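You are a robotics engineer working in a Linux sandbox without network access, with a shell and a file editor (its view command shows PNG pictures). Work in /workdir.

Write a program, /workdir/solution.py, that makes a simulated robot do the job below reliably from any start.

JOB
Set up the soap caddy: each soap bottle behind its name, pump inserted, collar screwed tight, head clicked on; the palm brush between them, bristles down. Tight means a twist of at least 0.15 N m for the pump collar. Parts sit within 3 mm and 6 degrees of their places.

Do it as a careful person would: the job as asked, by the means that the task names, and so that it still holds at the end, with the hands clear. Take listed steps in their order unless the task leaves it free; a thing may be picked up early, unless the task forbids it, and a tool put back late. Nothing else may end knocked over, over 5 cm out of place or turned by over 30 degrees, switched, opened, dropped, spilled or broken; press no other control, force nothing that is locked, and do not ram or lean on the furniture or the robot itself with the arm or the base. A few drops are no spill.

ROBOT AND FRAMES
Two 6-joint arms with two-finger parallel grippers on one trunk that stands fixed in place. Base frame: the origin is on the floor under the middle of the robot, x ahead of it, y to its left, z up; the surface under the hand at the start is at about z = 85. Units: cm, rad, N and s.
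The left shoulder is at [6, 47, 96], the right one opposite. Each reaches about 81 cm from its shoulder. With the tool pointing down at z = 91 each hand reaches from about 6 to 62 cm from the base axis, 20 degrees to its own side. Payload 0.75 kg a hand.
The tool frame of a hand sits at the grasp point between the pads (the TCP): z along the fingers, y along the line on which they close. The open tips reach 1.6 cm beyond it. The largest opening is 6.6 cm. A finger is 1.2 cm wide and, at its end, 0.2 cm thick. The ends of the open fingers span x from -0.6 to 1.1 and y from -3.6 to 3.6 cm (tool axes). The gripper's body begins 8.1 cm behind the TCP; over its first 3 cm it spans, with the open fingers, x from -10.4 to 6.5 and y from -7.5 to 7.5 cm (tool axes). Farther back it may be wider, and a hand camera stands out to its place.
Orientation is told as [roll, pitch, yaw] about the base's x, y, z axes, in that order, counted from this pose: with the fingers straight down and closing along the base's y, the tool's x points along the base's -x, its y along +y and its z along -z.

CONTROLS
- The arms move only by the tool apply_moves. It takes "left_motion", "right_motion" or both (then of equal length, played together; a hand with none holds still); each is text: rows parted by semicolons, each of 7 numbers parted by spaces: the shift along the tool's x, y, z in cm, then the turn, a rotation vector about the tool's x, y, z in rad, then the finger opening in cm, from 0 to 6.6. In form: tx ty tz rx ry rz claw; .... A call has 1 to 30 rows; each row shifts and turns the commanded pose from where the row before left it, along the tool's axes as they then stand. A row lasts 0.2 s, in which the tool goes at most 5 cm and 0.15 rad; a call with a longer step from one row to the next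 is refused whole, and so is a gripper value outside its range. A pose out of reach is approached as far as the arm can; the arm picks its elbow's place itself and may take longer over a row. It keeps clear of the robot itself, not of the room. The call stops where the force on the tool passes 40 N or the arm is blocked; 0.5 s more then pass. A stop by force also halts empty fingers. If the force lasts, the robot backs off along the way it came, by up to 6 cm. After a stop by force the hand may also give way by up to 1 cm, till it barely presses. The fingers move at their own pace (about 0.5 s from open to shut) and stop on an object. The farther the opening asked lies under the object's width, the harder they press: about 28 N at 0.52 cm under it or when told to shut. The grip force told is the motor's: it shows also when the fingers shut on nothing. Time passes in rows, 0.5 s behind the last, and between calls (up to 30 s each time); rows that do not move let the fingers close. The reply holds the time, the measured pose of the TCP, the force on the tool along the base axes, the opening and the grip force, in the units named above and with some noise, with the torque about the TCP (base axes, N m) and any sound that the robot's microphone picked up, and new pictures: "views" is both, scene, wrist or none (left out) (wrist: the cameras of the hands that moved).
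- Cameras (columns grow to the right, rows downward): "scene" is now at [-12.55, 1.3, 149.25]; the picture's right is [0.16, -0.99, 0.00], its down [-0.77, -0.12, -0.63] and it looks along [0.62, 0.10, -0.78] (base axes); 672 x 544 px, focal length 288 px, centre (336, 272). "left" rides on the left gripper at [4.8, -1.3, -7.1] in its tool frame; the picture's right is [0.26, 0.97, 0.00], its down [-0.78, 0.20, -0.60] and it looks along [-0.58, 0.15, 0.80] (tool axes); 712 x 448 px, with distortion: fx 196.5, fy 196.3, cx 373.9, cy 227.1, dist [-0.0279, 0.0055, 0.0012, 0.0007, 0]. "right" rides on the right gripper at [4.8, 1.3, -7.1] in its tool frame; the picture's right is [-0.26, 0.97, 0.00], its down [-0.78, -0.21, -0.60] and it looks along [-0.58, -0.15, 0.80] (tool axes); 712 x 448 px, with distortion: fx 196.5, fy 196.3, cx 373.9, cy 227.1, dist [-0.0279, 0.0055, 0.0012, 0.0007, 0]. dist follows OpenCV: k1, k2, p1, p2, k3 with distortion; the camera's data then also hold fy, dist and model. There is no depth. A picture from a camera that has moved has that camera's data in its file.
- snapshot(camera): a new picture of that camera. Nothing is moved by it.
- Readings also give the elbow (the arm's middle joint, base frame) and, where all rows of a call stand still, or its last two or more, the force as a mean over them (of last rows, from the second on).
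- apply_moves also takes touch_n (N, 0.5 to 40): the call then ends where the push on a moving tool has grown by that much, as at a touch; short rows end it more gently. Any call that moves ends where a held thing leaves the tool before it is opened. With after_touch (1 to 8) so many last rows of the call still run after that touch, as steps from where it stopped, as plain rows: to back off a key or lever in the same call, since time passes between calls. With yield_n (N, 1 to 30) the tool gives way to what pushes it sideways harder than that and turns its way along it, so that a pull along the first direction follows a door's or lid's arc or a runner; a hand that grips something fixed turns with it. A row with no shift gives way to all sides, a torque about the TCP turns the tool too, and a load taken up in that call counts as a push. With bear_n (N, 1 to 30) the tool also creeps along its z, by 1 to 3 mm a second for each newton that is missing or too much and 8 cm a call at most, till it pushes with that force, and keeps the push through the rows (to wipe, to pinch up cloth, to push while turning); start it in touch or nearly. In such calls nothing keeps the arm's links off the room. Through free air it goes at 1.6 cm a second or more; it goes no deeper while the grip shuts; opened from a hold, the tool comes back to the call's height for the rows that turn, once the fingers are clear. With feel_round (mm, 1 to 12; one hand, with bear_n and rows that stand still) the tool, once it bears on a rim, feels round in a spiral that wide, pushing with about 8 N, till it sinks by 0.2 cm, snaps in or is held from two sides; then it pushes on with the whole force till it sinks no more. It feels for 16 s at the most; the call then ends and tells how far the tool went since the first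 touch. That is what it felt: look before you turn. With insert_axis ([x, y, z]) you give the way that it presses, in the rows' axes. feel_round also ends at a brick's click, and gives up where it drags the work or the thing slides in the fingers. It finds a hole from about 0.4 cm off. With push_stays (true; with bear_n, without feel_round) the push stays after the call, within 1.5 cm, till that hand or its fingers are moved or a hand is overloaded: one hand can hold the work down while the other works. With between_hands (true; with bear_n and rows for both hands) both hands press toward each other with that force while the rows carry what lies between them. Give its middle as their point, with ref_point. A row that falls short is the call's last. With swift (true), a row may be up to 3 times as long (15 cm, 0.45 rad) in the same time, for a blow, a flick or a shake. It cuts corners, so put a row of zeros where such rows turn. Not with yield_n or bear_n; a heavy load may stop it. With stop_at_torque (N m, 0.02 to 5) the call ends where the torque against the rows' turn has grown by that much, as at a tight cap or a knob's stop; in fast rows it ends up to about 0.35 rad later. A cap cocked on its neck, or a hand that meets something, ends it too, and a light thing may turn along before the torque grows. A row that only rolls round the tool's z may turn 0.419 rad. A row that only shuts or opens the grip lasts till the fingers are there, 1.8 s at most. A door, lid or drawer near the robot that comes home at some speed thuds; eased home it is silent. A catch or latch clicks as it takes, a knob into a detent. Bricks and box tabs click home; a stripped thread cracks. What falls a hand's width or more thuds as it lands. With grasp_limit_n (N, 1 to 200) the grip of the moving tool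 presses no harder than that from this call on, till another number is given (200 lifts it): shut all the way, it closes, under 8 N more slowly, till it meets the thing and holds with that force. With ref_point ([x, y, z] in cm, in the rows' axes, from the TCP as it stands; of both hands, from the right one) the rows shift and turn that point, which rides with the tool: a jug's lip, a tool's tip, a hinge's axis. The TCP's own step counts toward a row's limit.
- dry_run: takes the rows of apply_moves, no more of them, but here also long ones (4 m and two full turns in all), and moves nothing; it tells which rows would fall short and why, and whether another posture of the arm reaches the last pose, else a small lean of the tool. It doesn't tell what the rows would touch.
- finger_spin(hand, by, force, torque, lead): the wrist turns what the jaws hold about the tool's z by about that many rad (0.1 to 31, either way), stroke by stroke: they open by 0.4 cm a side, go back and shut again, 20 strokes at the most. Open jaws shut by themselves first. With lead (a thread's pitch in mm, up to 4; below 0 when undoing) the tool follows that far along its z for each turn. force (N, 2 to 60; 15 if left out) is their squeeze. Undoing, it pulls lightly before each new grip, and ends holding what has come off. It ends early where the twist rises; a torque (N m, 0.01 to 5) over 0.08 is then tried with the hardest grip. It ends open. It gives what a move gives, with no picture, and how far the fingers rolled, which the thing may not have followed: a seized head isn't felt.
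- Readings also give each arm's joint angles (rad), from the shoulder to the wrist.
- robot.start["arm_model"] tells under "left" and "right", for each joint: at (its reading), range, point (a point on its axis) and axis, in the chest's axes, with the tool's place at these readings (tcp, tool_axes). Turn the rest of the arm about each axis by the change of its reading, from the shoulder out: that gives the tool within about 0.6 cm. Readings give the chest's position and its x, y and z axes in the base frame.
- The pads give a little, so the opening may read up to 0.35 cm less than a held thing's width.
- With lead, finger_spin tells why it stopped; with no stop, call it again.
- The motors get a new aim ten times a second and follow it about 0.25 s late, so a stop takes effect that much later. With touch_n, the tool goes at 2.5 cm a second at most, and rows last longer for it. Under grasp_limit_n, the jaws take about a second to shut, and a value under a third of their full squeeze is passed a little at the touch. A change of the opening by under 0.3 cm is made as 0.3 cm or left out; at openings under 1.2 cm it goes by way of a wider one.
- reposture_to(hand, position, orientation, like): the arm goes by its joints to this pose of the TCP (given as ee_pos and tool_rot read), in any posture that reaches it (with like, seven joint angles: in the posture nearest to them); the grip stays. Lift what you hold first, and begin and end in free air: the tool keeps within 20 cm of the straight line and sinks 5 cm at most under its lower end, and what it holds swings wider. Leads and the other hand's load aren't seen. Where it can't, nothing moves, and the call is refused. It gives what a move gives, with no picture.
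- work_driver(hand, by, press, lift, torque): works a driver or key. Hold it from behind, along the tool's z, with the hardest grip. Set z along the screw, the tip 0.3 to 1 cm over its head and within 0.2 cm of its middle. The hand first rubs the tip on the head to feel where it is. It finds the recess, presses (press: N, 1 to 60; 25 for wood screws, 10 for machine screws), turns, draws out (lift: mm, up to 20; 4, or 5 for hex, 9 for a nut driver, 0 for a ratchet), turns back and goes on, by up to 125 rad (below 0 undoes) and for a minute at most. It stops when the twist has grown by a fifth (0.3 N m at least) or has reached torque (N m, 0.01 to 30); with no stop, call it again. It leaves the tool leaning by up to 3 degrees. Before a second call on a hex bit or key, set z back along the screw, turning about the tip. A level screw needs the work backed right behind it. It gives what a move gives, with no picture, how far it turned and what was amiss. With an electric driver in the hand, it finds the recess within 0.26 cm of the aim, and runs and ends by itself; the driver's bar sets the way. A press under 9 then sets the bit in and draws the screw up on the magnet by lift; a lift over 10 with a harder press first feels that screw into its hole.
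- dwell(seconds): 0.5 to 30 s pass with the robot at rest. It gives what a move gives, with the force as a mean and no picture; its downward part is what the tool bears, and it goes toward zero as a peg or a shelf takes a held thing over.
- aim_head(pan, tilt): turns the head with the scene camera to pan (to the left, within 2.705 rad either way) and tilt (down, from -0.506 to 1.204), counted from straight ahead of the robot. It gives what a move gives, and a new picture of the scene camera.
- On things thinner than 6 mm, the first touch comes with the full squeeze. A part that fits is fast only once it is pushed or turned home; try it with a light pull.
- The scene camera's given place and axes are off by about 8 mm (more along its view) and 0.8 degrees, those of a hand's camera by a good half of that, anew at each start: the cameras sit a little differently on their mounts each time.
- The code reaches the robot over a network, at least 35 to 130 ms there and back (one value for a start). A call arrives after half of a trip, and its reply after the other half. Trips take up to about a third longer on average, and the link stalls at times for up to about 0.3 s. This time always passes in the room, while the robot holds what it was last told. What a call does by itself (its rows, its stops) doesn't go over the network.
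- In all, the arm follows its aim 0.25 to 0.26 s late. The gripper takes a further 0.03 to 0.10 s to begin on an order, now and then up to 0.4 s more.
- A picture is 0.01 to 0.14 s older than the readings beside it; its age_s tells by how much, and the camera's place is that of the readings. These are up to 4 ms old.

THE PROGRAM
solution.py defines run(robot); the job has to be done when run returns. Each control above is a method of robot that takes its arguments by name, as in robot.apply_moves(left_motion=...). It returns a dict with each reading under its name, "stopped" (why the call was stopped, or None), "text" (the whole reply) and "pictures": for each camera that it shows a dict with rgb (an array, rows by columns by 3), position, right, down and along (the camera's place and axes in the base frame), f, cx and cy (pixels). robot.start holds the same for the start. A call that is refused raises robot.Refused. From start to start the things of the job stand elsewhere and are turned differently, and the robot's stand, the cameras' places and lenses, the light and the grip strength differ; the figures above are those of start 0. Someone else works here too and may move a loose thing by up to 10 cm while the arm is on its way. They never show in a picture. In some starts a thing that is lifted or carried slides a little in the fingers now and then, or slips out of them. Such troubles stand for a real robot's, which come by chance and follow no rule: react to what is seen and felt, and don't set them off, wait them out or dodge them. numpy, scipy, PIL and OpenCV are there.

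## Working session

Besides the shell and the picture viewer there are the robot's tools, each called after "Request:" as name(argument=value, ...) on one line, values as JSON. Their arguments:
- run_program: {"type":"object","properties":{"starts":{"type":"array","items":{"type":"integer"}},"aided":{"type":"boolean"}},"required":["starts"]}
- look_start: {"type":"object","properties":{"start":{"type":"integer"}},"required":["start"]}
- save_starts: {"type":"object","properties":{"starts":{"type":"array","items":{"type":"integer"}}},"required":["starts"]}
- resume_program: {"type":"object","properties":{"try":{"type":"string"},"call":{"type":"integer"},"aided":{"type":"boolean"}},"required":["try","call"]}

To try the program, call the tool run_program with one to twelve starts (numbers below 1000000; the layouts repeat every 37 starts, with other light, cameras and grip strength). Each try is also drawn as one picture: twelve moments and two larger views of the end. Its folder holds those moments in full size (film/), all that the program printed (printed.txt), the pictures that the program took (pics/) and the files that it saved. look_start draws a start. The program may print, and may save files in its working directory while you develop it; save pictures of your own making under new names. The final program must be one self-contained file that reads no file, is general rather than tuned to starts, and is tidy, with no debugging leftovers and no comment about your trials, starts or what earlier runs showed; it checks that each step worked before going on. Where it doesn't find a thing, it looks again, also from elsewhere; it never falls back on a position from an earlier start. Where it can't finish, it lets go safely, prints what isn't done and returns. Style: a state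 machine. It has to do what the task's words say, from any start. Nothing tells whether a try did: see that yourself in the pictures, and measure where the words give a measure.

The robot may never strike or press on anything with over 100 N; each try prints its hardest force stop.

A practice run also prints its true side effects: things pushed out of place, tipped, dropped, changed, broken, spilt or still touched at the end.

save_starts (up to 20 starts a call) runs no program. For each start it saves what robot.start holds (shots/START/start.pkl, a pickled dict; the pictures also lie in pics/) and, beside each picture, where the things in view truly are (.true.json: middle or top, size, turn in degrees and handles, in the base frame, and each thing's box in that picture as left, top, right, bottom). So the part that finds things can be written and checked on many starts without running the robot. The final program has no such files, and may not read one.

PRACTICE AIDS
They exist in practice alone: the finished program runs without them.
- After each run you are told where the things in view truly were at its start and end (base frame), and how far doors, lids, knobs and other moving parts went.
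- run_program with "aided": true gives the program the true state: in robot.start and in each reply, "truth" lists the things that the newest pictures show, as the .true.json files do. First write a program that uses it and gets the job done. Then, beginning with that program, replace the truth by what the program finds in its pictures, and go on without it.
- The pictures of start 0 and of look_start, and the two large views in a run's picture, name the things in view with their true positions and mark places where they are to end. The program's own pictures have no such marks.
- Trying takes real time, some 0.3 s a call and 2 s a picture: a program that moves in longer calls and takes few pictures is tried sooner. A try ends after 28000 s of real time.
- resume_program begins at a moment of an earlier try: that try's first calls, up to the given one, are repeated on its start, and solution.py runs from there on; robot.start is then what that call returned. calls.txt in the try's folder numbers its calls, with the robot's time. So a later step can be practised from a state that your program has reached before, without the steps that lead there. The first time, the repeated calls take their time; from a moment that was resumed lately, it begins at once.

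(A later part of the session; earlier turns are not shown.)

Request:
run_program(starts=[1060,1061,1062,1063,1064,1065,1066,1067,1068,1069,1087,1091])

```text
start 1060: the program ran to its end; ended at 915 s after 539 calls; force stops 0; side effects: none; picture: runs/055_start1060/film.png
truly, at the start (base frame, cm): soap caddy middle [45.0, 1.9, 86.5], turned -104.0 degrees; dish soap bottle middle [34.8, 31.2, 90.8], turned 80.0 degrees; pump insert middle [49.9, -20.4, 91.9], turned -79.0 degrees; hand soap bottle middle [40.7, 23.0, 90.8], turned -152.0 degrees; pump insert middle [51.0, -25.9, 91.9], turned -79.0 degrees; palm brush middle [39.1, -21.1, 88.7], turned -101.0 degrees; pump collar middle [34.4, 7.7, 85.9], turned -89.0 degrees; pump head middle [32.7, 0.5, 86.1], turned -130.0 degrees; pump collar middle [34.0, 14.0, 85.9], turned -73.0 degrees; pump head middle [33.0, -9.4, 86.1], turned -128.0 degrees; pump stand middle [50.4, -23.1, 89.7], turned -79.0 degrees; scrubbing brush middle [60.7, 23.1, 89.2], turned -20.0 degrees
truly, at the end (base frame, cm): soap caddy middle [44.9, 1.7, 86.5], turned -104.0 degrees; dish soap bottle middle [46.7, 9.0, 91.6], turned 67.0 degrees; pump insert middle [46.7, 9.1, 94.9], turned 24.0 degrees; hand soap bottle middle [43.0, -5.6, 91.6], turned -142.0 degrees; pump insert middle [43.0, -5.7, 94.9], turned -65.0 degrees; palm brush middle [45.0, 1.7, 89.5], turned -131.0 degrees; pump collar middle [46.7, 9.0, 97.1], turned -97.0 degrees; pump head middle [45.7, 9.7, 100.9], turned -120.0 degrees; pump collar middle [43.0, -5.6, 97.1], turned -121.0 degrees; pump head middle [42.4, -6.7, 100.9], turned -30.0 degrees; pump stand middle [50.4, -23.2, 89.7], turned -79.0 degrees; sink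 stopper middle [59.0, 35.0, 86.9], turned -90.0 degrees; scrubbing brush middle [60.7, 23.1, 89.2], turned -20.0 degrees
truly, parts that move: rice cooker heat dial turns from 210 (shut) to 0 (open) degrees: 210 at the start, 210 to 210 on the way, 210 at the end; left store cupboard door turns from 0 (shut) to 108 (open) degrees: 0 at the start, 0 to 0 on the way, 0 at the end; right store cupboard door turns from 0 (shut) to 108 (open) degrees: 0 at the start, 0 to 0 on the way, 0 at the end

start 1061: the program ran to its end; ended at 955 s after 548 calls; force stops 0; side effects: none; picture: runs/055_start1061/film.png
truly, at the start (base frame, cm): soap caddy middle [45.2, 4.3, 86.5], turned 95.0 degrees; dish soap bottle middle [36.8, 31.9, 90.8], turned 118.0 degrees; pump insert middle [39.9, -18.2, 91.9], turned -89.0 degrees; hand soap bottle middle [46.2, 23.5, 90.8], turned -112.0 degrees; pump insert middle [40.0, -23.8, 91.9], turned -89.0 degrees; palm brush middle [31.7, -25.0, 88.7], turned 61.0 degrees; pump collar middle [36.6, 3.4, 85.9], turned -171.0 degrees; pump head middle [31.6, -2.3, 86.1], turned -93.0 degrees; pump collar middle [35.2, 10.6, 85.9], turned 138.0 degrees; pump head middle [34.8, -6.9, 86.1], turned 104.0 degrees; pump stand middle [39.9, -21.0, 89.7], turned -89.0 degrees; scrubbing brush middle [60.7, 23.1, 89.2], turned -20.0 degrees; dish cloth middle [66.2, -3.2, 85.3], its own corners [[52.5, 9.0, 85.5], [53.8, -15.9, 85.3], [78.8, -14.9, 85.5], [77.7, 10.0, 85.4]], 100% lying open
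truly, at the end (base frame, cm): soap caddy middle [45.1, 4.2, 86.5], turned 95.0 degrees; dish soap bottle middle [45.7, -3.3, 91.6], turned -28.0 degrees; pump insert middle [44.5, 11.6, 94.9], turned 11.0 degrees; hand soap bottle middle [44.4, 11.6, 91.6], turned -122.0 degrees; pump insert middle [45.7, -3.3, 94.9], turned -86.0 degrees; palm brush middle [45.3, 4.3, 89.5], turned 40.0 degrees; pump collar middle [45.7, -3.3, 97.1], turned 179.0 degrees; pump head middle [43.5, 12.2, 100.9], turned -120.0 degrees; pump collar middle [44.4, 11.6, 97.1], turned 125.0 degrees; pump head middle [46.7, -2.5, 100.8], turned 130.0 degrees; pump stand middle [39.9, -21.3, 89.7], turned -89.0 degrees; sink stopper middle [59.0, 35.0, 86.9], turned -90.0 degrees; scrubbing brush middle [60.7, 23.1, 89.2], turned -20.0 degrees
truly, parts that move: rice cooker heat dial turns from 210 (shut) to 0 (open) degrees: 210 at the start, 210 to 210 on the way, 210 at the end; left store cupboard door turns from 0 (shut) to 108 (open) degrees: 0 at the start, 0 to 0 on the way, 0 at the end; right store cupboard door turns from 0 (shut) to 108 (open) degrees: 0 at the start, 0 to 0 on the way, 0 at the end

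start 1062: the program did not end by itself; ended at 112 s after 43 calls; force stops 0; side effects: none; picture: runs/055_start1062/film.png
truly, at the start (base frame, cm): soap caddy middle [50.1, -0.7, 86.5], turned -98.0 degrees; dish soap bottle middle [42.7, 27.7, 90.8], turned -107.0 degrees; pump insert middle [49.5, -26.8, 91.9], turned -67.0 degrees; hand soap bottle middle [48.7, 15.6, 90.8], turned -76.0 degrees; pump insert middle [51.7, -32.0, 91.9], turned -67.0 degrees; palm brush middle [37.4, -26.5, 88.7], turned -27.0 degrees; pump collar middle [38.1, -0.9, 85.9], turned -73.0 degrees; pump head middle [50.8, -16.8, 86.1], turned 149.0 degrees; pump collar middle [39.0, 6.5, 85.9], turned -19.0 degrees; pump head middle [42.6, -15.4, 86.1], turned -78.0 degrees; pump stand middle [50.6, -29.4, 89.7], turned -67.0 degrees; scrubbing brush middle [65.7, 18.1, 89.2], turned -20.0 degrees
truly, at the end (base frame, cm): soap caddy middle [50.1, -0.7, 86.5], turned -98.0 degrees; dish soap bottle middle [42.7, 27.7, 90.8], turned -107.0 degrees; pump insert middle [49.5, -26.8, 91.9], turned -67.0 degrees; hand soap bottle middle [48.7, 15.6, 90.8], turned -76.0 degrees; pump insert middle [51.7, -32.0, 91.9], turned -67.0 degrees; palm brush middle [37.4, -26.5, 88.7], turned -27.0 degrees; pump collar middle [38.1, -0.9, 85.9], turned -73.0 degrees; pump head middle [50.8, -16.8, 86.1], turned 149.0 degrees; pump collar middle [39.0, 6.5, 85.9], turned -19.0 degrees; pump head middle [42.6, -15.4, 86.1], turned -78.0 degrees; pump stand middle [50.6, -29.4, 89.7], turned -67.0 degrees
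truly, parts that move: rice cooker heat dial turns from 210 (shut) to 0 (open) degrees: 210 at the start, 210 to 210 on the way, 210 at the end

start 1063: the program ran to its end; ended at 1111 s after 604 calls; force stops 0; side effects: none; picture: runs/055_start1063/film.png
truly, at the start (base frame, cm): soap caddy middle [46.3, -2.4, 86.5], turned -101.0 degrees; dish soap bottle middle [38.5, 28.3, 90.8], turned -33.0 degrees; pump insert middle [44.8, -21.1, 91.9], turned -95.0 degrees; hand soap bottle middle [36.9, 16.8, 90.8], turned 87.0 degrees; pump insert middle [44.3, -26.7, 91.9], turned -95.0 degrees; palm brush middle [36.0, -20.5, 88.7], turned -123.0 degrees; pump collar middle [33.0, -0.5, 85.9], turned -30.0 degrees; pump head middle [32.8, -6.3, 86.1], turned -104.0 degrees; pump collar middle [34.7, 6.7, 85.9], turned -80.0 degrees; pump head middle [33.8, -12.6, 86.1], turned -84.0 degrees; pump stand middle [44.6, -23.9, 89.7], turned -95.0 degrees; scrubbing brush middle [60.7, 18.1, 89.2], turned -20.0 degrees; dish cloth middle [66.2, -8.2, 85.3], its own corners [[52.5, 4.0, 85.5], [53.8, -20.9, 85.3], [78.8, -19.9, 85.5], [77.7, 5.0, 85.4]], 100% lying open; sink stopper middle [59.0, 30.0, 86.9], turned -90.0 degrees
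truly, at the end (base frame, cm): soap caddy middle [46.0, -2.6, 86.5], turned -100.0 degrees; dish soap bottle middle [47.3, 4.8, 91.6], turned -51.0 degrees; pump insert middle [47.3, 4.9, 94.9], turned 4.0 degrees; hand soap bottle middle [44.6, -10.0, 91.6], turned 173.0 degrees; pump insert middle [44.5, -10.1, 94.9], turned -78.0 degrees; palm brush middle [45.9, -2.6, 89.5], turned 177.0 degrees; pump collar middle [47.3, 4.8, 97.1], turned -36.0 degrees; pump head middle [46.4, 5.7, 100.9], turned -130.0 degrees; pump collar middle [44.6, -10.0, 97.1], turned -109.0 degrees; pump head middle [43.6, -10.9, 100.9], turned -48.0 degrees; pump stand middle [44.6, -24.0, 89.7], turned -96.0 degrees; sink stopper middle [59.0, 30.0, 86.9], turned -90.0 degrees
truly, parts that move: rice cooker heat dial turns from 210 (shut) to 0 (open) degrees: 210 at the start, 210 to 210 on the way, 210 at the end; left store cupboard door turns from 0 (shut) to 108 (open) degrees: 0 at the start, 0 to 0 on the way, 0 at the end; right store cupboard door turns from 0 (shut) to 108 (open) degrees: 0 at the start, 0 to 0 on the way, 0 at the end
Setback in PICK: the brush is not where it was seen

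start 1064: the program ran to its end; ended at 1053 s after 637 calls; force stops 0; side effects: none; picture: runs/055_start1064/film.png
truly, at the start (base frame, cm): soap caddy middle [54.8, 2.0, 86.5], turned -86.0 degrees; dish soap bottle middle [51.3, 32.5, 90.8], turned -114.0 degrees; pump insert middle [56.4, -21.2, 91.9], turned -103.0 degrees; hand soap bottle middle [53.0, 23.4, 90.8], turned 18.0 degrees; pump insert middle [55.2, -26.6, 91.9], turned -103.0 degrees; palm brush middle [45.4, -22.7, 88.7], turned 172.0 degrees; pump collar middle [41.8, 4.5, 85.9], turned -95.0 degrees; pump head middle [43.6, -1.3, 86.1], turned -104.0 degrees; pump collar middle [42.7, 14.9, 85.9], turned -91.0 degrees; pump head middle [46.4, -7.4, 86.1], turned -97.0 degrees
truly, at the end (base frame, cm): soap caddy middle [54.8, 2.1, 86.5], turned -86.0 degrees; dish soap bottle middle [54.4, 9.6, 91.6], turned -135.0 degrees; pump insert middle [55.4, -5.3, 94.9], turned -105.0 degrees; hand soap bottle middle [55.3, -5.3, 91.6], turned 90.0 degrees; pump insert middle [54.5, 9.5, 94.9], turned -94.0 degrees; palm brush middle [54.8, 1.9, 89.5], turned 152.0 degrees; pump collar middle [54.4, 9.6, 97.1], turned -98.0 degrees; pump head middle [53.4, 10.2, 100.9], turned -122.0 degrees; pump collar middle [55.3, -5.3, 97.1], turned -124.0 degrees; pump head middle [54.5, -6.0, 100.9], turned -51.0 degrees; pump stand middle [55.8, -24.1, 89.7], turned -103.0 degrees
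truly, parts that move: rice cooker heat dial turns from 210 (shut) to 0 (open) degrees: 210 at the start, 210 to 210 on the way, 210 at the end; left store cupboard door turns from 0 (shut) to 108 (open) degrees: 0 at the start, 0 to 0 on the way, 0 at the end; right store cupboard door turns from 0 (shut) to 108 (open) degrees: 0 at the start, 0 to 0 on the way, 0 at the end

start 1065: the program ran to its end; ended at 988 s after 608 calls; force stops 0; side effects: none; picture: runs/055_start1065/film.png
truly, at the start (base frame, cm): soap caddy middle [44.9, -0.4, 86.5], turned -82.0 degrees; dish soap bottle middle [35.2, 31.8, 90.8], turned -163.0 degrees; pump insert middle [49.9, -20.0, 91.9], turned -91.0 degrees; hand soap bottle middle [45.3, 19.0, 90.8], turned -82.0 degrees; pump insert middle [49.8, -25.6, 91.9], turned -91.0 degrees; palm brush middle [41.4, -26.7, 88.7], turned -173.0 degrees; pump collar middle [32.9, 5.1, 85.9], turned -14.0 degrees; pump head middle [31.3, -1.9, 86.1], turned -87.0 degrees; pump collar middle [31.6, 17.1, 85.9], turned -110.0 degrees; pump head middle [33.1, -9.7, 86.1], turned -61.0 degrees; pump stand middle [49.8, -22.8, 89.7], turned -91.0 degrees; scrubbing brush middle [60.7, 23.1, 89.2], turned -20.0 degrees
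truly, at the end (base frame, cm): soap caddy middle [44.9, -0.3, 86.5], turned -82.0 degrees; dish soap bottle middle [43.9, 7.1, 91.6], turned 174.0 degrees; pump insert middle [43.9, 7.2, 94.9], turned -40.0 degrees; hand soap bottle middle [46.0, -7.7, 91.6], turned -21.0 degrees; pump insert middle [45.9, -7.7, 94.9], turned -77.0 degrees; palm brush middle [44.9, -0.2, 89.5], turned 166.0 degrees; pump collar middle [43.9, 7.1, 97.1], turned -21.0 degrees; pump head middle [45.1, -8.7, 100.9], turned -39.0 degrees; pump collar middle [46.0, -7.7, 97.1], turned -140.0 degrees; pump head middle [43.0, 6.4, 100.9], turned -51.0 degrees; pump stand middle [49.6, -22.8, 89.7], turned -92.0 degrees; sink stopper middle [59.0, 35.0, 86.9], turned -90.0 degrees; scrubbing brush middle [60.7, 23.1, 89.2], turned -20.0 degrees
truly, parts that move: rice cooker heat dial turns from 210 (shut) to 0 (open) degrees: 210 at the start, 210 to 210 on the way, 210 at the end; left store cupboard door turns from 0 (shut) to 108 (open) degrees: 0 at the start, 0 to 0 on the way, 0 at the end; right store cupboard door turns from 0 (shut) to 108 (open) degrees: 0 at the start, 0 to 0 on the way, 0 at the end

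start 1066: the program ran to its end; ended at 1220 s after 699 calls; force stops 0; side effects: none; picture: runs/055_start1066/film.png
truly, at the start (base frame, cm): soap caddy middle [47.0, 13.0, 86.5], turned -89.0 degrees; dish soap bottle middle [39.4, 39.3, 90.8], turned -124.0 degrees; pump insert middle [47.2, -3.0, 91.9], turned -86.0 degrees; hand soap bottle middle [40.5, 30.9, 90.8], turned -86.0 degrees; pump insert middle [47.6, -8.6, 91.9], turned -86.0 degrees; palm brush middle [41.6, -17.9, 88.7], turned 30.0 degrees; pump collar middle [33.9, 15.4, 85.9], turned -101.0 degrees; pump head middle [38.7, 9.9, 86.1], turned -94.0 degrees; pump collar middle [32.6, 21.4, 85.9], turned -121.0 degrees; pump head middle [39.4, -6.6, 86.1], turned -115.0 degrees; scrubbing brush middle [60.7, 33.1, 89.2], turned -20.0 degrees; pump stand middle [47.4, -5.8, 89.7], turned -86.0 degrees; sink stopper middle [59.0, 45.0, 86.9], turned -90.0 degrees; dish cloth middle [66.2, 6.8, 85.3], its own corners [[52.5, 19.0, 85.5], [53.8, -5.9, 85.3], [78.8, -5.0, 85.5], [77.7, 20.0, 85.4]], 100% lying open
truly, at the end (base frame, cm): soap caddy middle [47.1, 13.0, 86.5], turned -89.0 degrees; dish soap bottle middle [47.0, 20.4, 91.6], turned -155.0 degrees; hand soap bottle middle [47.3, 5.4, 91.6], turned -108.0 degrees; pump insert middle [47.3, 5.4, 94.9], turned -95.0 degrees; palm brush middle [47.2, 13.0, 89.5], turned 64.0 degrees; pump collar middle [47.0, 20.4, 97.1], turned -111.0 degrees; pump head middle [46.2, 21.3, 100.9], turned -140.0 degrees; pump collar middle [47.3, 5.4, 97.1], turned -170.0 degrees; pump head middle [46.4, 6.2, 100.8], turned -130.0 degrees; scrubbing brush middle [60.7, 33.1, 89.2], turned -20.0 degrees; sink stopper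 middle [59.0, 45.0, 86.9], turned -90.0 degrees
truly, parts that move: rice cooker heat dial turns from 210 (shut) to 0 (open) degrees: 210 at the start, 210 to 210 on the way, 210 at the end; right store cupboard door turns from 0 (shut) to 108 (open) degrees: 0 at the start, 0 to 0 on the way, 0 at the end

start 1067: the program ran to its end; ended at 1004 s after 595 calls; force stops 0; side effects: none; picture: runs/055_start1067/film.png
truly, at the start (base frame, cm): soap caddy middle [47.3, 10.3, 86.5], turned -89.0 degrees; dish soap bottle middle [40.6, 40.9, 90.8], turned -104.0 degrees; pump insert middle [41.4, -9.5, 91.9], turned -62.0 degrees; hand soap bottle middle [43.9, 30.8, 90.8], turned -102.0 degrees; pump insert middle [44.0, -14.5, 91.9], turned -62.0 degrees; palm brush middle [33.3, -11.0, 88.7], turned 103.0 degrees; pump collar middle [33.5, 16.4, 85.9], turned -46.0 degrees; pump head middle [33.0, 10.6, 86.1], turned -81.0 degrees; pump collar middle [34.5, 23.2, 85.9], turned -118.0 degrees; pump head middle [35.9, 3.4, 86.1], turned 115.0 degrees; pump stand middle [42.7, -12.0, 89.7], turned -62.0 degrees; scrubbing brush middle [60.7, 33.1, 89.2], turned -20.0 degrees; sink stopper middle [59.0, 45.0, 86.9], turned -90.0 degrees; dish cloth middle [66.2, 6.8, 85.3], its own corners [[52.5, 19.0, 85.5], [53.8, -5.9, 85.3], [78.8, -5.0, 85.5], [77.7, 20.0, 85.4]], 100% lying open
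truly, at the end (base frame, cm): soap caddy middle [47.4, 10.2, 86.5], turned -89.0 degrees; dish soap bottle middle [47.2, 17.7, 91.6], turned -122.0 degrees; pump insert middle [47.3, 17.8, 94.9], turned -24.0 degrees; hand soap bottle middle [47.4, 2.7, 91.6], turned -120.0 degrees; pump insert middle [47.4, 2.8, 94.9], turned 31.0 degrees; palm brush middle [47.4, 10.1, 89.5], turned 153.0 degrees; pump collar middle [47.2, 17.7, 97.1], turned -34.0 degrees; pump head middle [46.2, 18.2, 100.9], turned -110.0 degrees; pump collar middle [47.4, 2.7, 97.1], turned 113.0 degrees; pump head middle [48.3, 2.0, 100.8], turned 51.0 degrees; scrubbing brush middle [60.7, 33.1, 89.2], turned -20.0 degrees; sink stopper middle [59.0, 45.0, 86.9], turned -90.0 degrees; pump stand middle [42.5, -11.9, 89.7], turned -62.0 degrees
truly, parts that move: rice cooker heat dial turns from 210 (shut) to 0 (open) degrees: 210 at the start, 210 to 210 on the way, 210 at the end; left store cupboard door turns from 0 (shut) to 108 (open) degrees: 0 at the start, 0 to 0 on the way, 0 at the end; right store cupboard door turns from 0 (shut) to 108 (open) degrees: 0 at the start, 0 to 0 on the way, 0 at the end

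start 1068: the program ran to its end; ended at 989 s after 574 calls; force stops 0; side effects: none; picture: runs/055_start1068/film.png
truly, at the start (base frame, cm): soap caddy middle [45.2, 1.4, 86.5], turned -84.0 degrees; dish soap bottle middle [31.9, 24.9, 90.8], turned -80.0 degrees; pump insert middle [45.7, -18.9, 91.9], turned -95.0 degrees; hand soap bottle middle [42.2, 19.7, 90.8], turned 4.0 degrees; pump insert middle [45.2, -24.5, 91.9], turned -95.0 degrees; palm brush middle [33.7, -15.2, 88.7], turned 34.0 degrees; pump collar middle [31.2, 9.8, 85.9], turned -109.0 degrees; pump head middle [32.4, -2.7, 86.1], turned -79.0 degrees; pump collar middle [32.2, 16.7, 85.9], turned -65.0 degrees; pump head middle [33.1, -8.5, 86.1], turned -87.0 degrees; pump stand middle [45.5, -21.7, 89.7], turned -95.0 degrees; scrubbing brush middle [60.7, 23.1, 89.2], turned -20.0 degrees; dish cloth middle [66.2, -3.2, 85.3], its own corners [[52.5, 9.0, 85.5], [53.8, -15.9, 85.3], [78.8, -14.9, 85.5], [77.7, 10.0, 85.4]], 100% lying open; sink stopper middle [59.0, 35.0, 86.9], turned -90.0 degrees
truly, at the end (base frame, cm): soap caddy middle [45.2, 1.3, 86.5], turned -84.0 degrees; dish soap bottle middle [44.3, 8.8, 91.6], turned -82.0 degrees; pump insert middle [44.3, 8.8, 94.9], turned 15.0 degrees; hand soap bottle middle [46.0, -6.2, 91.6], turned 7.0 degrees; pump insert middle [46.0, -6.3, 94.9], turned -83.0 degrees; palm brush middle [45.2, 1.3, 89.5], turned 125.0 degrees; pump collar middle [44.3, 8.8, 97.1], turned -99.0 degrees; pump head middle [43.3, 9.5, 100.9], turned -121.0 degrees; pump collar middle [46.0, -6.2, 97.1], turned -118.0 degrees; pump head middle [45.5, -7.4, 100.9], turned -21.0 degrees; pump stand middle [45.4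, -21.9, 89.7], turned -95.0 degrees; sink stopper middle [59.0, 35.0, 86.9], turned -90.0 degrees; scrubbing brush middle [60.7, 23.1, 89.2], turned -20.0 degrees
truly, parts that move: rice cooker heat dial turns from 210 (shut) to 0 (open) degrees: 210 at the start, 210 to 210 on the way, 210 at the end; left store cupboard door turns from 0 (shut) to 108 (open) degrees: 0 at the start, 0 to 0 on the way, 0 at the end; right store cupboard door turns from 0 (shut) to 108 (open) degrees: 0 at the start, 0 to 0 on the way, 0 at the end

start 1069: the program ran to its end; ended at 980 s after 579 calls; force stops 0; side effects: none; picture: runs/055_start1069/film.png
truly, at the start (base frame, cm): soap caddy middle [42.5, -3.2, 86.5], turned -93.0 degrees; dish soap bottle middle [33.0, 34.1, 90.8], turned -152.0 degrees; pump insert middle [42.6, -21.8, 91.9], turned -100.0 degrees; hand soap bottle middle [42.3, 16.8, 90.8], turned -76.0 degrees; pump insert middle [41.6, -27.3, 91.9], turned -100.0 degrees; palm brush middle [51.7, -24.3, 88.7], turned 73.0 degrees; pump collar middle [32.6, 2.5, 85.9], turned -175.0 degrees; pump head middle [33.9, -8.9, 86.1], turned -91.0 degrees; pump collar middle [32.1, 9.9, 85.9], turned -61.0 degrees; pump head middle [34.1, -13.9, 86.1], turned -67.0 degrees; pump stand middle [42.1, -24.6, 89.7], turned -100.0 degrees; scrubbing brush middle [60.7, 18.1, 89.2], turned -20.0 degrees; rice cooker heat dial middle [73.3, -26.0, 90.2], turned to 210.0 degrees (shut 210.0, open 0.0); dish cloth middle [66.2, -8.2, 85.3], its own corners [[52.5, 4.0, 85.5], [53.8, -20.9, 85.3], [78.8, -19.9, 85.5], [77.7, 5.0, 85.4]], 100% lying open
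truly, at the end (base frame, cm): soap caddy middle [42.6, -3.3, 86.5], turned -94.0 degrees; dish soap bottle middle [43.2, 4.2, 91.6], turned -174.0 degrees; pump insert middle [43.2, 4.2, 94.9], turned 3.0 degrees; hand soap bottle middle [42.2, -10.8, 91.6], turned -144.0 degrees; pump insert middle [42.2, -10.7, 94.9], turned -89.0 degrees; palm brush middle [42.7, -3.2, 89.5], turned -43.0 degrees; pump collar middle [43.2, 4.2, 97.1], turned -178.0 degrees; pump head middle [42.6, 3.1, 100.9], turned -31.0 degrees; pump collar middle [42.2, -10.8, 97.1], turned -110.0 degrees; pump head middle [41.1, -11.3, 100.9], turned -59.0 degrees; pump stand middle [42.1, -24.8, 89.7], turned -100.0 degrees; sink stopper middle [59.0, 30.0, 86.9], turned -90.0 degrees
truly, parts that move: rice cooker heat dial turns from 210 (shut) to 0 (open) degrees: 210 at the start, 210 to 210 on the way, 210 at the end; left store cupboard door turns from 0 (shut) to 108 (open) degrees: 0 at the start, 0 to 0 on the way, 0 at the end; right store cupboard door turns from 0 (shut) to 108 (open) degrees: 0 at the start, 0 to 0 on the way, 0 at the end

start 1087: the program ran to its end; ended at 1092 s after 652 calls; force stops 0; side effects: none; picture: runs/055_start1087/film.png
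truly, at the start (base frame, cm): soap caddy middle [57.7, 0.6, 86.5], turned -92.0 degrees; dish soap bottle middle [52.2, 33.7, 90.8], turned -64.0 degrees; pump insert middle [47.9, -15.9, 91.9], turned -69.0 degrees; hand soap bottle middle [54.5, 19.7, 90.8], turned -105.0 degrees; pump insert middle [49.9, -21.1, 91.9], turned -69.0 degrees; palm brush middle [73.5, -25.2, 88.7], turned 178.0 degrees; pump collar middle [40.6, 8.8, 85.9], turned -96.0 degrees; pump head middle [46.2, -1.8, 86.1], turned -178.0 degrees; pump collar middle [46.1, 12.5, 85.9], turned -165.0 degrees; pump head middle [48.9, -8.3, 86.1], turned -102.0 degrees
truly, at the end (base frame, cm): soap caddy middle [57.7, 0.6, 86.5], turned -92.0 degrees; dish soap bottle middle [58.0, 8.1, 91.6], turned -107.0 degrees; pump insert middle [58.1, 8.1, 94.9], turned -58.0 degrees; hand soap bottle middle [57.6, -6.8, 91.6], turned -122.0 degrees; pump insert middle [57.5, -6.8, 94.9], turned -97.0 degrees; palm brush middle [57.9, 0.6, 89.5], turned 138.0 degrees; pump collar middle [57.6, -6.8, 97.1], turned -139.0 degrees; pump head middle [57.3, 9.0, 100.9], turned -141.0 degrees; pump collar middle [58.0, 8.1, 97.1], turned 102.0 degrees; pump head middle [56.8, -7.7, 100.9], turned -39.0 degrees; pump stand middle [48.9, -18.6, 89.7], turned -70.0 degrees
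truly, parts that move: rice cooker heat dial turns from 210 (shut) to 0 (open) degrees: 210 at the start, 210 to 210 on the way, 210 at the end; left store cupboard door turns from 0 (shut) to 108 (open) degrees: 0 at the start, 0 to 0 on the way, 0 at the end; right store cupboard door turns from 0 (shut) to 108 (open) degrees: 0 at the start, 0 to 0 on the way, 0 at the end

start 1091: the program did not end by itself; ended at 114 s after 43 calls; force stops 0; side effects: none; picture: runs/055_start1091/film.png
truly, at the start (base frame, cm): soap caddy middle [53.1, 12.8, 86.5], turned -89.0 degrees; dish soap bottle middle [49.8, 39.9, 90.8], turned -17.0 degrees; pump insert middle [53.5, -11.3, 91.9], turned -101.0 degrees; hand soap bottle middle [55.1, 30.6, 90.8], turned -65.0 degrees; pump insert middle [52.5, -16.8, 91.9], turned -101.0 degrees; palm brush middle [43.3, -12.7, 88.7], turned -95.0 degrees; pump collar middle [43.5, 17.7, 85.9], turned -92.0 degrees; pump head middle [43.0, 9.2, 86.1], turned -66.0 degrees; pump collar middle [43.0, 30.1, 85.9], turned -57.0 degrees; pump head middle [43.7, -2.1, 86.1], turned -85.0 degrees; pump stand middle [53.0, -14.0, 89.7], turned -101.0 degrees
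truly, at the end (base frame, cm): soap caddy middle [53.1, 12.8, 86.5], turned -89.0 degrees; dish soap bottle middle [49.8, 39.9, 90.8], turned -17.0 degrees; pump insert middle [53.5, -11.3, 91.9], turned -101.0 degrees; hand soap bottle middle [55.1, 30.6, 90.8], turned -65.0 degrees; pump insert middle [52.5, -16.8, 91.9], turned -101.0 degrees; palm brush middle [43.3, -12.7, 88.7], turned -95.0 degrees; pump collar middle [43.5, 17.7, 85.9], turned -92.0 degrees; pump head middle [43.0, 9.2, 86.1], turned -66.0 degrees; pump collar middle [43.0, 30.1, 85.9], turned -57.0 degrees; pump head middle [43.7, -2.1, 86.1], turned -85.0 degrees; pump stand middle [53.0, -14.0, 89.7], turned -101.0 degrees
truly, parts that move: rice cooker heat dial turns from 210 (shut) to 0 (open) degrees: 210 at the start, 210 to 210 on the way, 210 at the end
```

```bash
cd /workdir && for s in 1062 1091; do echo == $s; ls runs/055_start$s; cat runs/055_start$s/printed.txt | tail -30; tail -8 runs/055_start$s/calls.txt | cut -c1-250; done
```

```text
== 1062
calls.txt
film
film.png
pics
printed.txt
solution.py
36 94.6 s apply_moves
37 97.8 s apply_moves
38 98.6 s apply_moves
39 101.4 s apply_moves
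40 102.1 s apply_moves
41 107.2 s apply_moves
42 107.9 s apply_moves
43 111.5 s apply_moves
== 1091
calls.txt
film
film.png
pics
printed.txt
solution.py
36 97.5 s apply_moves
37 98.3 s apply_moves
38 101.0 s apply_moves
39 101.9 s apply_moves
40 104.3 s apply_moves
41 105.2 s apply_moves
42 111.9 s apply_moves
43 113.9 s apply_moves
```

```bash
cd /workdir && cat runs/055_start1062/calls.txt | cut -c1-200; ls -la --time-style=full-iso runs/055_start1062 runs/055_start1062/pics runs/055_start1091 runs/055_start1091/pics | cut -c30-; ls -ld --time-style=full-iso runs/055_start*
```

```text
1 3.2 s apply_moves
2 5.2 s apply_moves
3 6.4 s aim_head
4 19.9 s apply_moves
5 20.6 s apply_moves
6 23.1 s apply_moves
7 23.9 s apply_moves
8 26.3 s apply_moves
9 27.0 s apply_moves
10 30.3 s apply_moves
11 31.0 s apply_moves
12 34.3 s apply_moves
13 35.1 s apply_moves
14 41.7 s apply_moves
15 46.2 s apply_moves
16 47.0 s apply_moves
17 49.6 s apply_moves
18 50.4 s apply_moves
19 51.4 s apply_moves
20 52.2 s apply_moves
21 57.4 s apply_moves
22 58.1 s apply_moves
23 63.1 s apply_moves
24 67.3 s apply_moves
25 68.1 s apply_moves
26 70.3 s apply_moves
27 71.1 s apply_moves
28 74.3 s apply_moves
29 75.1 s apply_moves
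30 78.9 s apply_moves
31 79.7 s apply_moves
32 82.9 s apply_moves
33 83.7 s apply_moves
34 90.3 s apply_moves
35 93.8 s apply_moves
36 94.6 s apply_moves
37 97.8 s apply_moves
38 98.6 s apply_moves
39 101.4 s apply_moves
40 102.1 s apply_moves
41 107.2 s apply_moves
42 107.9 s apply_moves
43 111.5 s apply_moves


 4096 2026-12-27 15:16:12.989318429 +0000 .
12288 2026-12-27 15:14:30.685314690 +0000 ..
  936 1970-01-01 00:00:00.000000000 +0000 calls.txt
 4096 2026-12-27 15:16:12.677318417 +0000 film
89378 1970-01-01 00:00:00.000000000 +0000 film.png
 4096 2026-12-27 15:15:59.780818532 +0000 pics
    0 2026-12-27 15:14:30.989314701 +0000 printed.txt
22626 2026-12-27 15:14:30.596156438 +0000 solution.py



96 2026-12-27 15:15:59.780818532 +0000 .
96 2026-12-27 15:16:12.989318429 +0000 ..
73 1970-01-01 00:00:00.000000000 +0000 000_left.json
74 1970-01-01 00:00:00.000000000 +0000 000_left.png
74 1970-01-01 00:00:00.000000000 +0000 000_right.json
63 1970-01-01 00:00:00.000000000 +0000 000_right.png
95 1970-01-01 00:00:00.000000000 +0000 000_scene.json
40 1970-01-01 00:00:00.000000000 +0000 000_scene.png
95 1970-01-01 00:00:00.000000000 +0000 004_scene.json
78 1970-01-01 00:00:00.000000000 +0000 004_scene.png
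72 1970-01-01 00:00:00.000000000 +0000 007_left.json
44 1970-01-01 00:00:00.000000000 +0000 007_left.png
74 1970-01-01 00:00:00.000000000 +0000 009_left.json
93 1970-01-01 00:00:00.000000000 +0000 009_left.png
74 1970-01-01 00:00:00.000000000 +0000 012_left.json
46 1970-01-01 00:00:00.000000000 +0000 012_left.png
75 1970-01-01 00:00:00.000000000 +0000 014_left.json
68 1970-01-01 00:00:00.000000000 +0000 014_left.png
75 1970-01-01 00:00:00.000000000 +0000 017_left.json
24 1970-01-01 00:00:00.000000000 +0000 017_left.png
77 1970-01-01 00:00:00.000000000 +0000 021_left.json
66 1970-01-01 00:00:00.000000000 +0000 021_left.png
78 1970-01-01 00:00:00.000000000 +0000 024_left.json
74 1970-01-01 00:00:00.000000000 +0000 024_left.png
74 1970-01-01 00:00:00.000000000 +0000 026_left.json
63 1970-01-01 00:00:00.000000000 +0000 026_left.png
74 1970-01-01 00:00:00.000000000 +0000 030_left.json
47 1970-01-01 00:00:00.000000000 +0000 030_left.png
71 1970-01-01 00:00:00.000000000 +0000 034_right.json
25 1970-01-01 00:00:00.000000000 +0000 034_right.png
71 1970-01-01 00:00:00.000000000 +0000 037_right.json
47 1970-01-01 00:00:00.000000000 +0000 037_right.png
72 1970-01-01 00:00:00.000000000 +0000 039_right.json
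79 1970-01-01 00:00:00.000000000 +0000 039_right.png
71 1970-01-01 00:00:00.000000000 +0000 042_right.json
35 1970-01-01 00:00:00.000000000 +0000 042_right.png
79 1970-01-01 00:00:00.000000000 +0000 044_right.json
32 1970-01-01 00:00:00.000000000 +0000 044_right.png
77 1970-01-01 00:00:00.000000000 +0000 048_right.json
83 1970-01-01 00:00:00.000000000 +0000 048_right.png
78 1970-01-01 00:00:00.000000000 +0000 051_right.json
82 1970-01-01 00:00:00.000000000 +0000 051_right.png
77 1970-01-01 00:00:00.000000000 +0000 053_right.json
66 1970-01-01 00:00:00.000000000 +0000 053_right.png
76 1970-01-01 00:00:00.000000000 +0000 056_right.json
46 1970-01-01 00:00:00.000000000 +0000 056_right.png



 4096 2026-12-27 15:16:09.909318316 +0000 .
12288 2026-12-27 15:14:30.685314690 +0000 ..
  937 1970-01-01 00:00:00.000000000 +0000 calls.txt
 4096 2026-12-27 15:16:09.477318300 +0000 film
54563 1970-01-01 00:00:00.000000000 +0000 film.png
 4096 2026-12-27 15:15:58.553032015 +0000 pics
    0 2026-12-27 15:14:20.124900342 +0000 printed.txt
22626 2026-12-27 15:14:19.754366984 +0000 solution.py



96 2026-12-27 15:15:58.553032015 +0000 .
96 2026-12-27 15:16:09.909318316 +0000 ..
72 1970-01-01 00:00:00.000000000 +0000 000_left.json
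72 1970-01-01 00:00:00.000000000 +0000 000_left.png
74 1970-01-01 00:00:00.000000000 +0000 000_right.json
21 1970-01-01 00:00:00.000000000 +0000 000_right.png
95 1970-01-01 00:00:00.000000000 +0000 000_scene.json
51 1970-01-01 00:00:00.000000000 +0000 000_scene.png
95 1970-01-01 00:00:00.000000000 +0000 003_scene.json
68 1970-01-01 00:00:00.000000000 +0000 003_scene.png
75 1970-01-01 00:00:00.000000000 +0000 006_left.json
13 1970-01-01 00:00:00.000000000 +0000 006_left.png
74 1970-01-01 00:00:00.000000000 +0000 008_left.json
65 1970-01-01 00:00:00.000000000 +0000 008_left.png
77 1970-01-01 00:00:00.000000000 +0000 011_left.json
50 1970-01-01 00:00:00.000000000 +0000 011_left.png
74 1970-01-01 00:00:00.000000000 +0000 014_left.json
49 1970-01-01 00:00:00.000000000 +0000 014_left.png
76 1970-01-01 00:00:00.000000000 +0000 016_left.json
48 1970-01-01 00:00:00.000000000 +0000 016_left.png
78 1970-01-01 00:00:00.000000000 +0000 019_left.json
17 1970-01-01 00:00:00.000000000 +0000 019_left.png
72 1970-01-01 00:00:00.000000000 +0000 023_left.json
64 1970-01-01 00:00:00.000000000 +0000 023_left.png
73 1970-01-01 00:00:00.000000000 +0000 025_left.json
16 1970-01-01 00:00:00.000000000 +0000 025_left.png
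77 1970-01-01 00:00:00.000000000 +0000 029_left.json
68 1970-01-01 00:00:00.000000000 +0000 029_left.png
70 1970-01-01 00:00:00.000000000 +0000 033_right.json
52 1970-01-01 00:00:00.000000000 +0000 033_right.png
73 1970-01-01 00:00:00.000000000 +0000 036_right.json
70 1970-01-01 00:00:00.000000000 +0000 036_right.png
73 1970-01-01 00:00:00.000000000 +0000 039_right.json
11 1970-01-01 00:00:00.000000000 +0000 039_right.png
74 1970-01-01 00:00:00.000000000 +0000 041_right.json
43 1970-01-01 00:00:00.000000000 +0000 041_right.png
72 1970-01-01 00:00:00.000000000 +0000 044_right.json
86 1970-01-01 00:00:00.000000000 +0000 044_right.png
76 1970-01-01 00:00:00.000000000 +0000 047_right.json
27 1970-01-01 00:00:00.000000000 +0000 047_right.png
78 1970-01-01 00:00:00.000000000 +0000 049_right.json
92 1970-01-01 00:00:00.000000000 +0000 049_right.png
76 1970-01-01 00:00:00.000000000 +0000 052_right.json
66 1970-01-01 00:00:00.000000000 +0000 052_right.png
77 1970-01-01 00:00:00.000000000 +0000 054_right.json
18 1970-01-01 00:00:00.000000000 +0000 054_right.png
drwxr-xr-x 4 agent agent 4096 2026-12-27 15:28:22.305345085 +0000 runs/055_start1060
drwxr-xr-x 4 agent agent 4096 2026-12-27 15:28:38.329345670 +0000 runs/055_start1061
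drwxr-xr-x 4 agent agent 4096 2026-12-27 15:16:12.989318429 +0000 runs/055_start1062
drwxr-xr-x 4 agent agent 4096 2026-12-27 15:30:32.297349836 +0000 runs/055_start1063
drwxr-xr-x 4 agent agent 4096 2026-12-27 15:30:46.621350359 +0000 runs/055_start1064
drwxr-xr-x 4 agent agent 4096 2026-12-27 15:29:14.705347000 +0000 runs/055_start1065
drwxr-xr-x 4 agent agent 4096 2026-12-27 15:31:11.505351269 +0000 runs/055_start1066
drwxr-xr-x 4 agent agent 4096 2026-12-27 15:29:39.493347906 +0000 runs/055_start1067
drwxr-xr-x 4 agent agent 4096 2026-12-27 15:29:24.469347357 +0000 runs/055_start1068
drwxr-xr-x 4 agent agent 4096 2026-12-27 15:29:20.673347218 +0000 runs/055_start1069
drwxr-xr-x 4 agent agent 4096 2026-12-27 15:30:05.441348854 +0000 runs/055_start1087
drwxr-xr-x 4 agent agent 4096 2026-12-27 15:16:09.909318316 +0000 runs/055_start1091
```

```bash
cd /workdir && cat src/d_calib.py
```

```text
# ---------------------------------------------------------------- calibration

ERROR_SPREAD = np.r_[[0.02, 0.015, 0.015, 0.04, 0.04, 0.04], [1.0] * 3, [0.4, 0.4, 0.7], [0.008] * 3]
# The corners of a fingertip as the hand's camera sees it: x, y beyond half the opening, and z.
FINGERTIP = np.array([[1.1, 1.28, -0.3], [0.77, 0.09, 1.76], [-0.2, 0.06, 1.67], [-0.95, 0.27, -0.3]])


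def rough_match(view, caddy, spread):
    """Match the caddy's outline to edges by one turn of the camera. Returns points, edge pixels and normals."""
    slope = slope_of(view.tint(WHITE), 2.0) * view.free[..., None]
    outline = caddy.outline(view, step=0.6)
    normals, local = view.outline(*outline)[1], view.local(outline[0])
    angles, sight = np.arange(-spread, spread + 1e-6, 0.012), unit(view.local(caddy.middle()))
    swings = Rotation.from_rotvec([(a, b, 0) for a, b in product(angles, angles)]).as_matrix()
    rolls = np.linspace(-0.6, 0.6, 9) * spread
    pixels = view.pixels(local @ np.vstack([turn(roll * sight) @ swings for roll in rolls]))
    falls = np.clip(-(sample(slope, pixels) * normals).sum(-1), -10, 60)
    best = np.argmax(falls.sum(1))
    good = falls[best] > 15
    return outline[0][good], pixels[best, good], normals[good]


def lock_on_caddy(view, caddy):
    """Turn and shift a view's camera till the caddy's outline lies on its edges. Returns the share that fits."""
    origin, prior, matches, share = view.position, np.diag([2.0] * 3 + [100.0] * 3), rough_match(view, caddy, 0.04), 0.0
    for reach in (20, 5, 4, 3, 2, 2):
        misfit, gradient = misfit_of(view, *matches)
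        jacobian = -np.c_[gradient, cross(matches[0] - view.position, gradient)]
        weighted = jacobian.T * robust_weights(misfit, reach / 3)
        pull = weighted @ misfit + prior @ np.r_[view.position - origin, 0, 0, 0]
        step = -np.linalg.solve(weighted @ jacobian + prior, pull)
        view.position, view.axes = view.position + step[:3], turn(step[3:]) @ view.axes
        matches, seen = match_edges(view, caddy, (), min(reach, 4), 18)
        share = (np.abs(misfit_of(view, *matches)[0]) < 1).sum() / max(seen, 70)
    return share


def lock_on_fingers(arm, views):
    """Mend the place of a hand's camera by the open fingertips, which are dark in all views. Returns if they fit."""
    corners, outward = FINGERTIP + [0, OPEN / 2, 0], unit(np.array([[1, 1, 0], [0, -0.5, 1], [-1, -1, 0]]))
    finger = join(np.broadcast_arrays(np.linspace(a, b, 12)[2:-2], unit(b - a), way)
                  for a, b, way in zip(corners, corners[1:], outward))
    outline = join([finger, [part * [1, -1, 1] for part in finger]])
    brightest = np.max([view.rgb.max(-1) for view in views], 0)
    shade, camera = -cv2.GaussianBlur(np.float32(np.minimum(brightest, 150)), (0, 0), 0.7), copy(views[0])
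    camera.position, camera.axes = arm.given_mount
    change, prior = np.zeros(7), np.r_[ERROR_SPREAD[9:], 0.5] ** -2.0
    for reach in (24, *narrowing(18)):
        pixels, normals = camera.outline(*outline)
        edges, strength = find_edges(shade, pixels, normals, reach, False)
        misfit, gradient = misfit_of(camera, outline[0], edges, normals)
        misfit = np.where(strength > 15, misfit + change[6], 1000.0)
        jacobian = np.c_[-gradient, -cross(outline[0] - camera.position, gradient), np.ones(len(misfit))]
        weighted = jacobian.T * robust_weights(misfit, reach / 3)
        step = -np.linalg.solve(weighted @ jacobian + np.diag(prior), weighted @ misfit + prior * change)
        camera.position, camera.axes, change = camera.position + step[:3], turn(step[3:6]) @ camera.axes, change + step
    fits = (np.abs(misfit) < 1.5).mean() > 0.8
    if fits:
        arm.given_mount = camera.position, camera.axes
    return fits


def error_jacobian(arm, joints, points, gradient):
    """How the misfit of points that stand in the room changes with the arm's errors."""
    point, axes, pivots, hinges = arm.true_chain(joints)
    by_joints = np.stack([(cross(hinge, points - pivot) * gradient).sum(1) for pivot, hinge in zip(pivots, hinges)], 1)
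    return -np.c_[by_joints, gradient, gradient @ axes, cross(points - point, gradient) @ axes]


def telling_postures(arm, postures, marks, count):
    """The postures whose views of the marks tell most about the arm's errors, in an order that keeps the ways short."""
    lessons = []
    for joints in postures:
        points = marks[in_view(arm, joints, marks)]
        sights = points - arm.camera_pose(joints)[0]
        gradient = across(sights) / np.linalg.norm(sights, axis=1)[:, None, None]
        jacobian = 100 * error_jacobian(arm, joints, np.repeat(points, 3, 0), gradient.reshape(-1, 3))
        lessons.append(jacobian.T @ jacobian / len(marks))
    lessons, known, chosen = np.array(lessons), np.diag(ERROR_SPREAD ** -2.0), []
    for _ in range(min(count, len(postures))):
        gains = np.linalg.slogdet(known + lessons)[1]
        gains[chosen] = -np.inf
        chosen.append(int(np.argmax(gains)))
        known = known + lessons[chosen[-1]]
    ordered = [max(chosen, key=lambda k: in_view(arm, postures[k], marks).sum())]
    while len(ordered) < len(chosen):
        ordered.append(min(set(chosen) - set(ordered), key=lambda k: np.abs(postures[k] - postures[ordered[-1]]).max()))
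    return postures[ordered]


class Calibration:
    """Finds both arms' errors and the caddy's place from hand-camera views of the caddy and the fingertips."""

    def __init__(self, arms, caddy, views):
        self.arms, self.caddy, self.first_caddy, self.views = arms, caddy, caddy.moved(), views
        # For each arm its errors and the bias of its camera's edges; then the caddy's shift and turn.
        self.state, self.spread = np.zeros(35), np.r_[ERROR_SPREAD, 0.3, ERROR_SPREAD, 0.3, 1.5, 1.5, 0.03]
        for first, arm in zip((0, 16), arms):
            if lock_on_fingers(arm, [view for view in views if view.arm is arm]):
                self.spread[first + 9:first + 12] = 0.01
        self.apply()

    def apply(self):
        self.arms[0].errors, self.arms[1].errors = self.state[:15], self.state[16:31]
        shift, rotation = np.r_[self.state[32:34], 0], about_z(self.state[34])
        self.caddy.place(self.first_caddy.foot + shift, rotation @ self.first_caddy.axes)
        for view in self.views:
            view.position, view.axes = view.arm.camera_pose(view.joints)

    def solve(self):
        """Match roughly, then ever more closely. Returns the views that agree in the end."""
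        for spread in (0.26, 0.2, 0.1, 0.06):
            self.adjust([rough_match(view, self.caddy, spread) for view in self.views], (40, 20, 10, 5, 3))
        for reach in (8, 6, 4, 3, 2, 2, 2):
            matches = [match_edges(view, self.caddy, (), reach, 18)[0] for view in self.views]
            shares = self.adjust(matches, (reach / 3,) * 2)
        return [view for view, share in zip(self.views, shares) if share > 0.75]

    def adjust(self, matches, scales):
        """Gauss-Newton steps over all views. Returns for each view the share of its edges that fit."""
        matches = [(self.caddy.local(points), edges, normals) for points, edges, normals in matches]
        for scale in scales:
            normal, pull, shares = np.diag(self.spread ** -2.0), self.state / self.spread ** 2, []
            for view, (points, edges, normals) in zip(self.views, matches):
                first, points = 16 * self.arms.index(view.arm), self.caddy.at(points)
                misfit, gradient = misfit_of(view, points, edges, normals)
                misfit, jacobian = misfit + self.state[first + 15], np.zeros((len(points), 35))
                jacobian[:, first:first + 15] = error_jacobian(view.arm, view.joints, points, gradient)
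                jacobian[:, first + 15] = 1.0
                jacobian[:, 32:] = np.c_[gradient[:, :2], cross(points - self.caddy.foot, gradient)[:, 2]]
                weighted = jacobian.T * robust_weights(misfit, scale) * 2.0 / max(1.0, scale) ** 2
                normal, pull = normal + weighted @ jacobian, pull + weighted @ misfit
                shares.append((np.abs(misfit) < 1.5).sum() / max(len(misfit), 40))
            self.state = self.state - np.linalg.solve(normal, pull)
            self.apply()
        return shares
```

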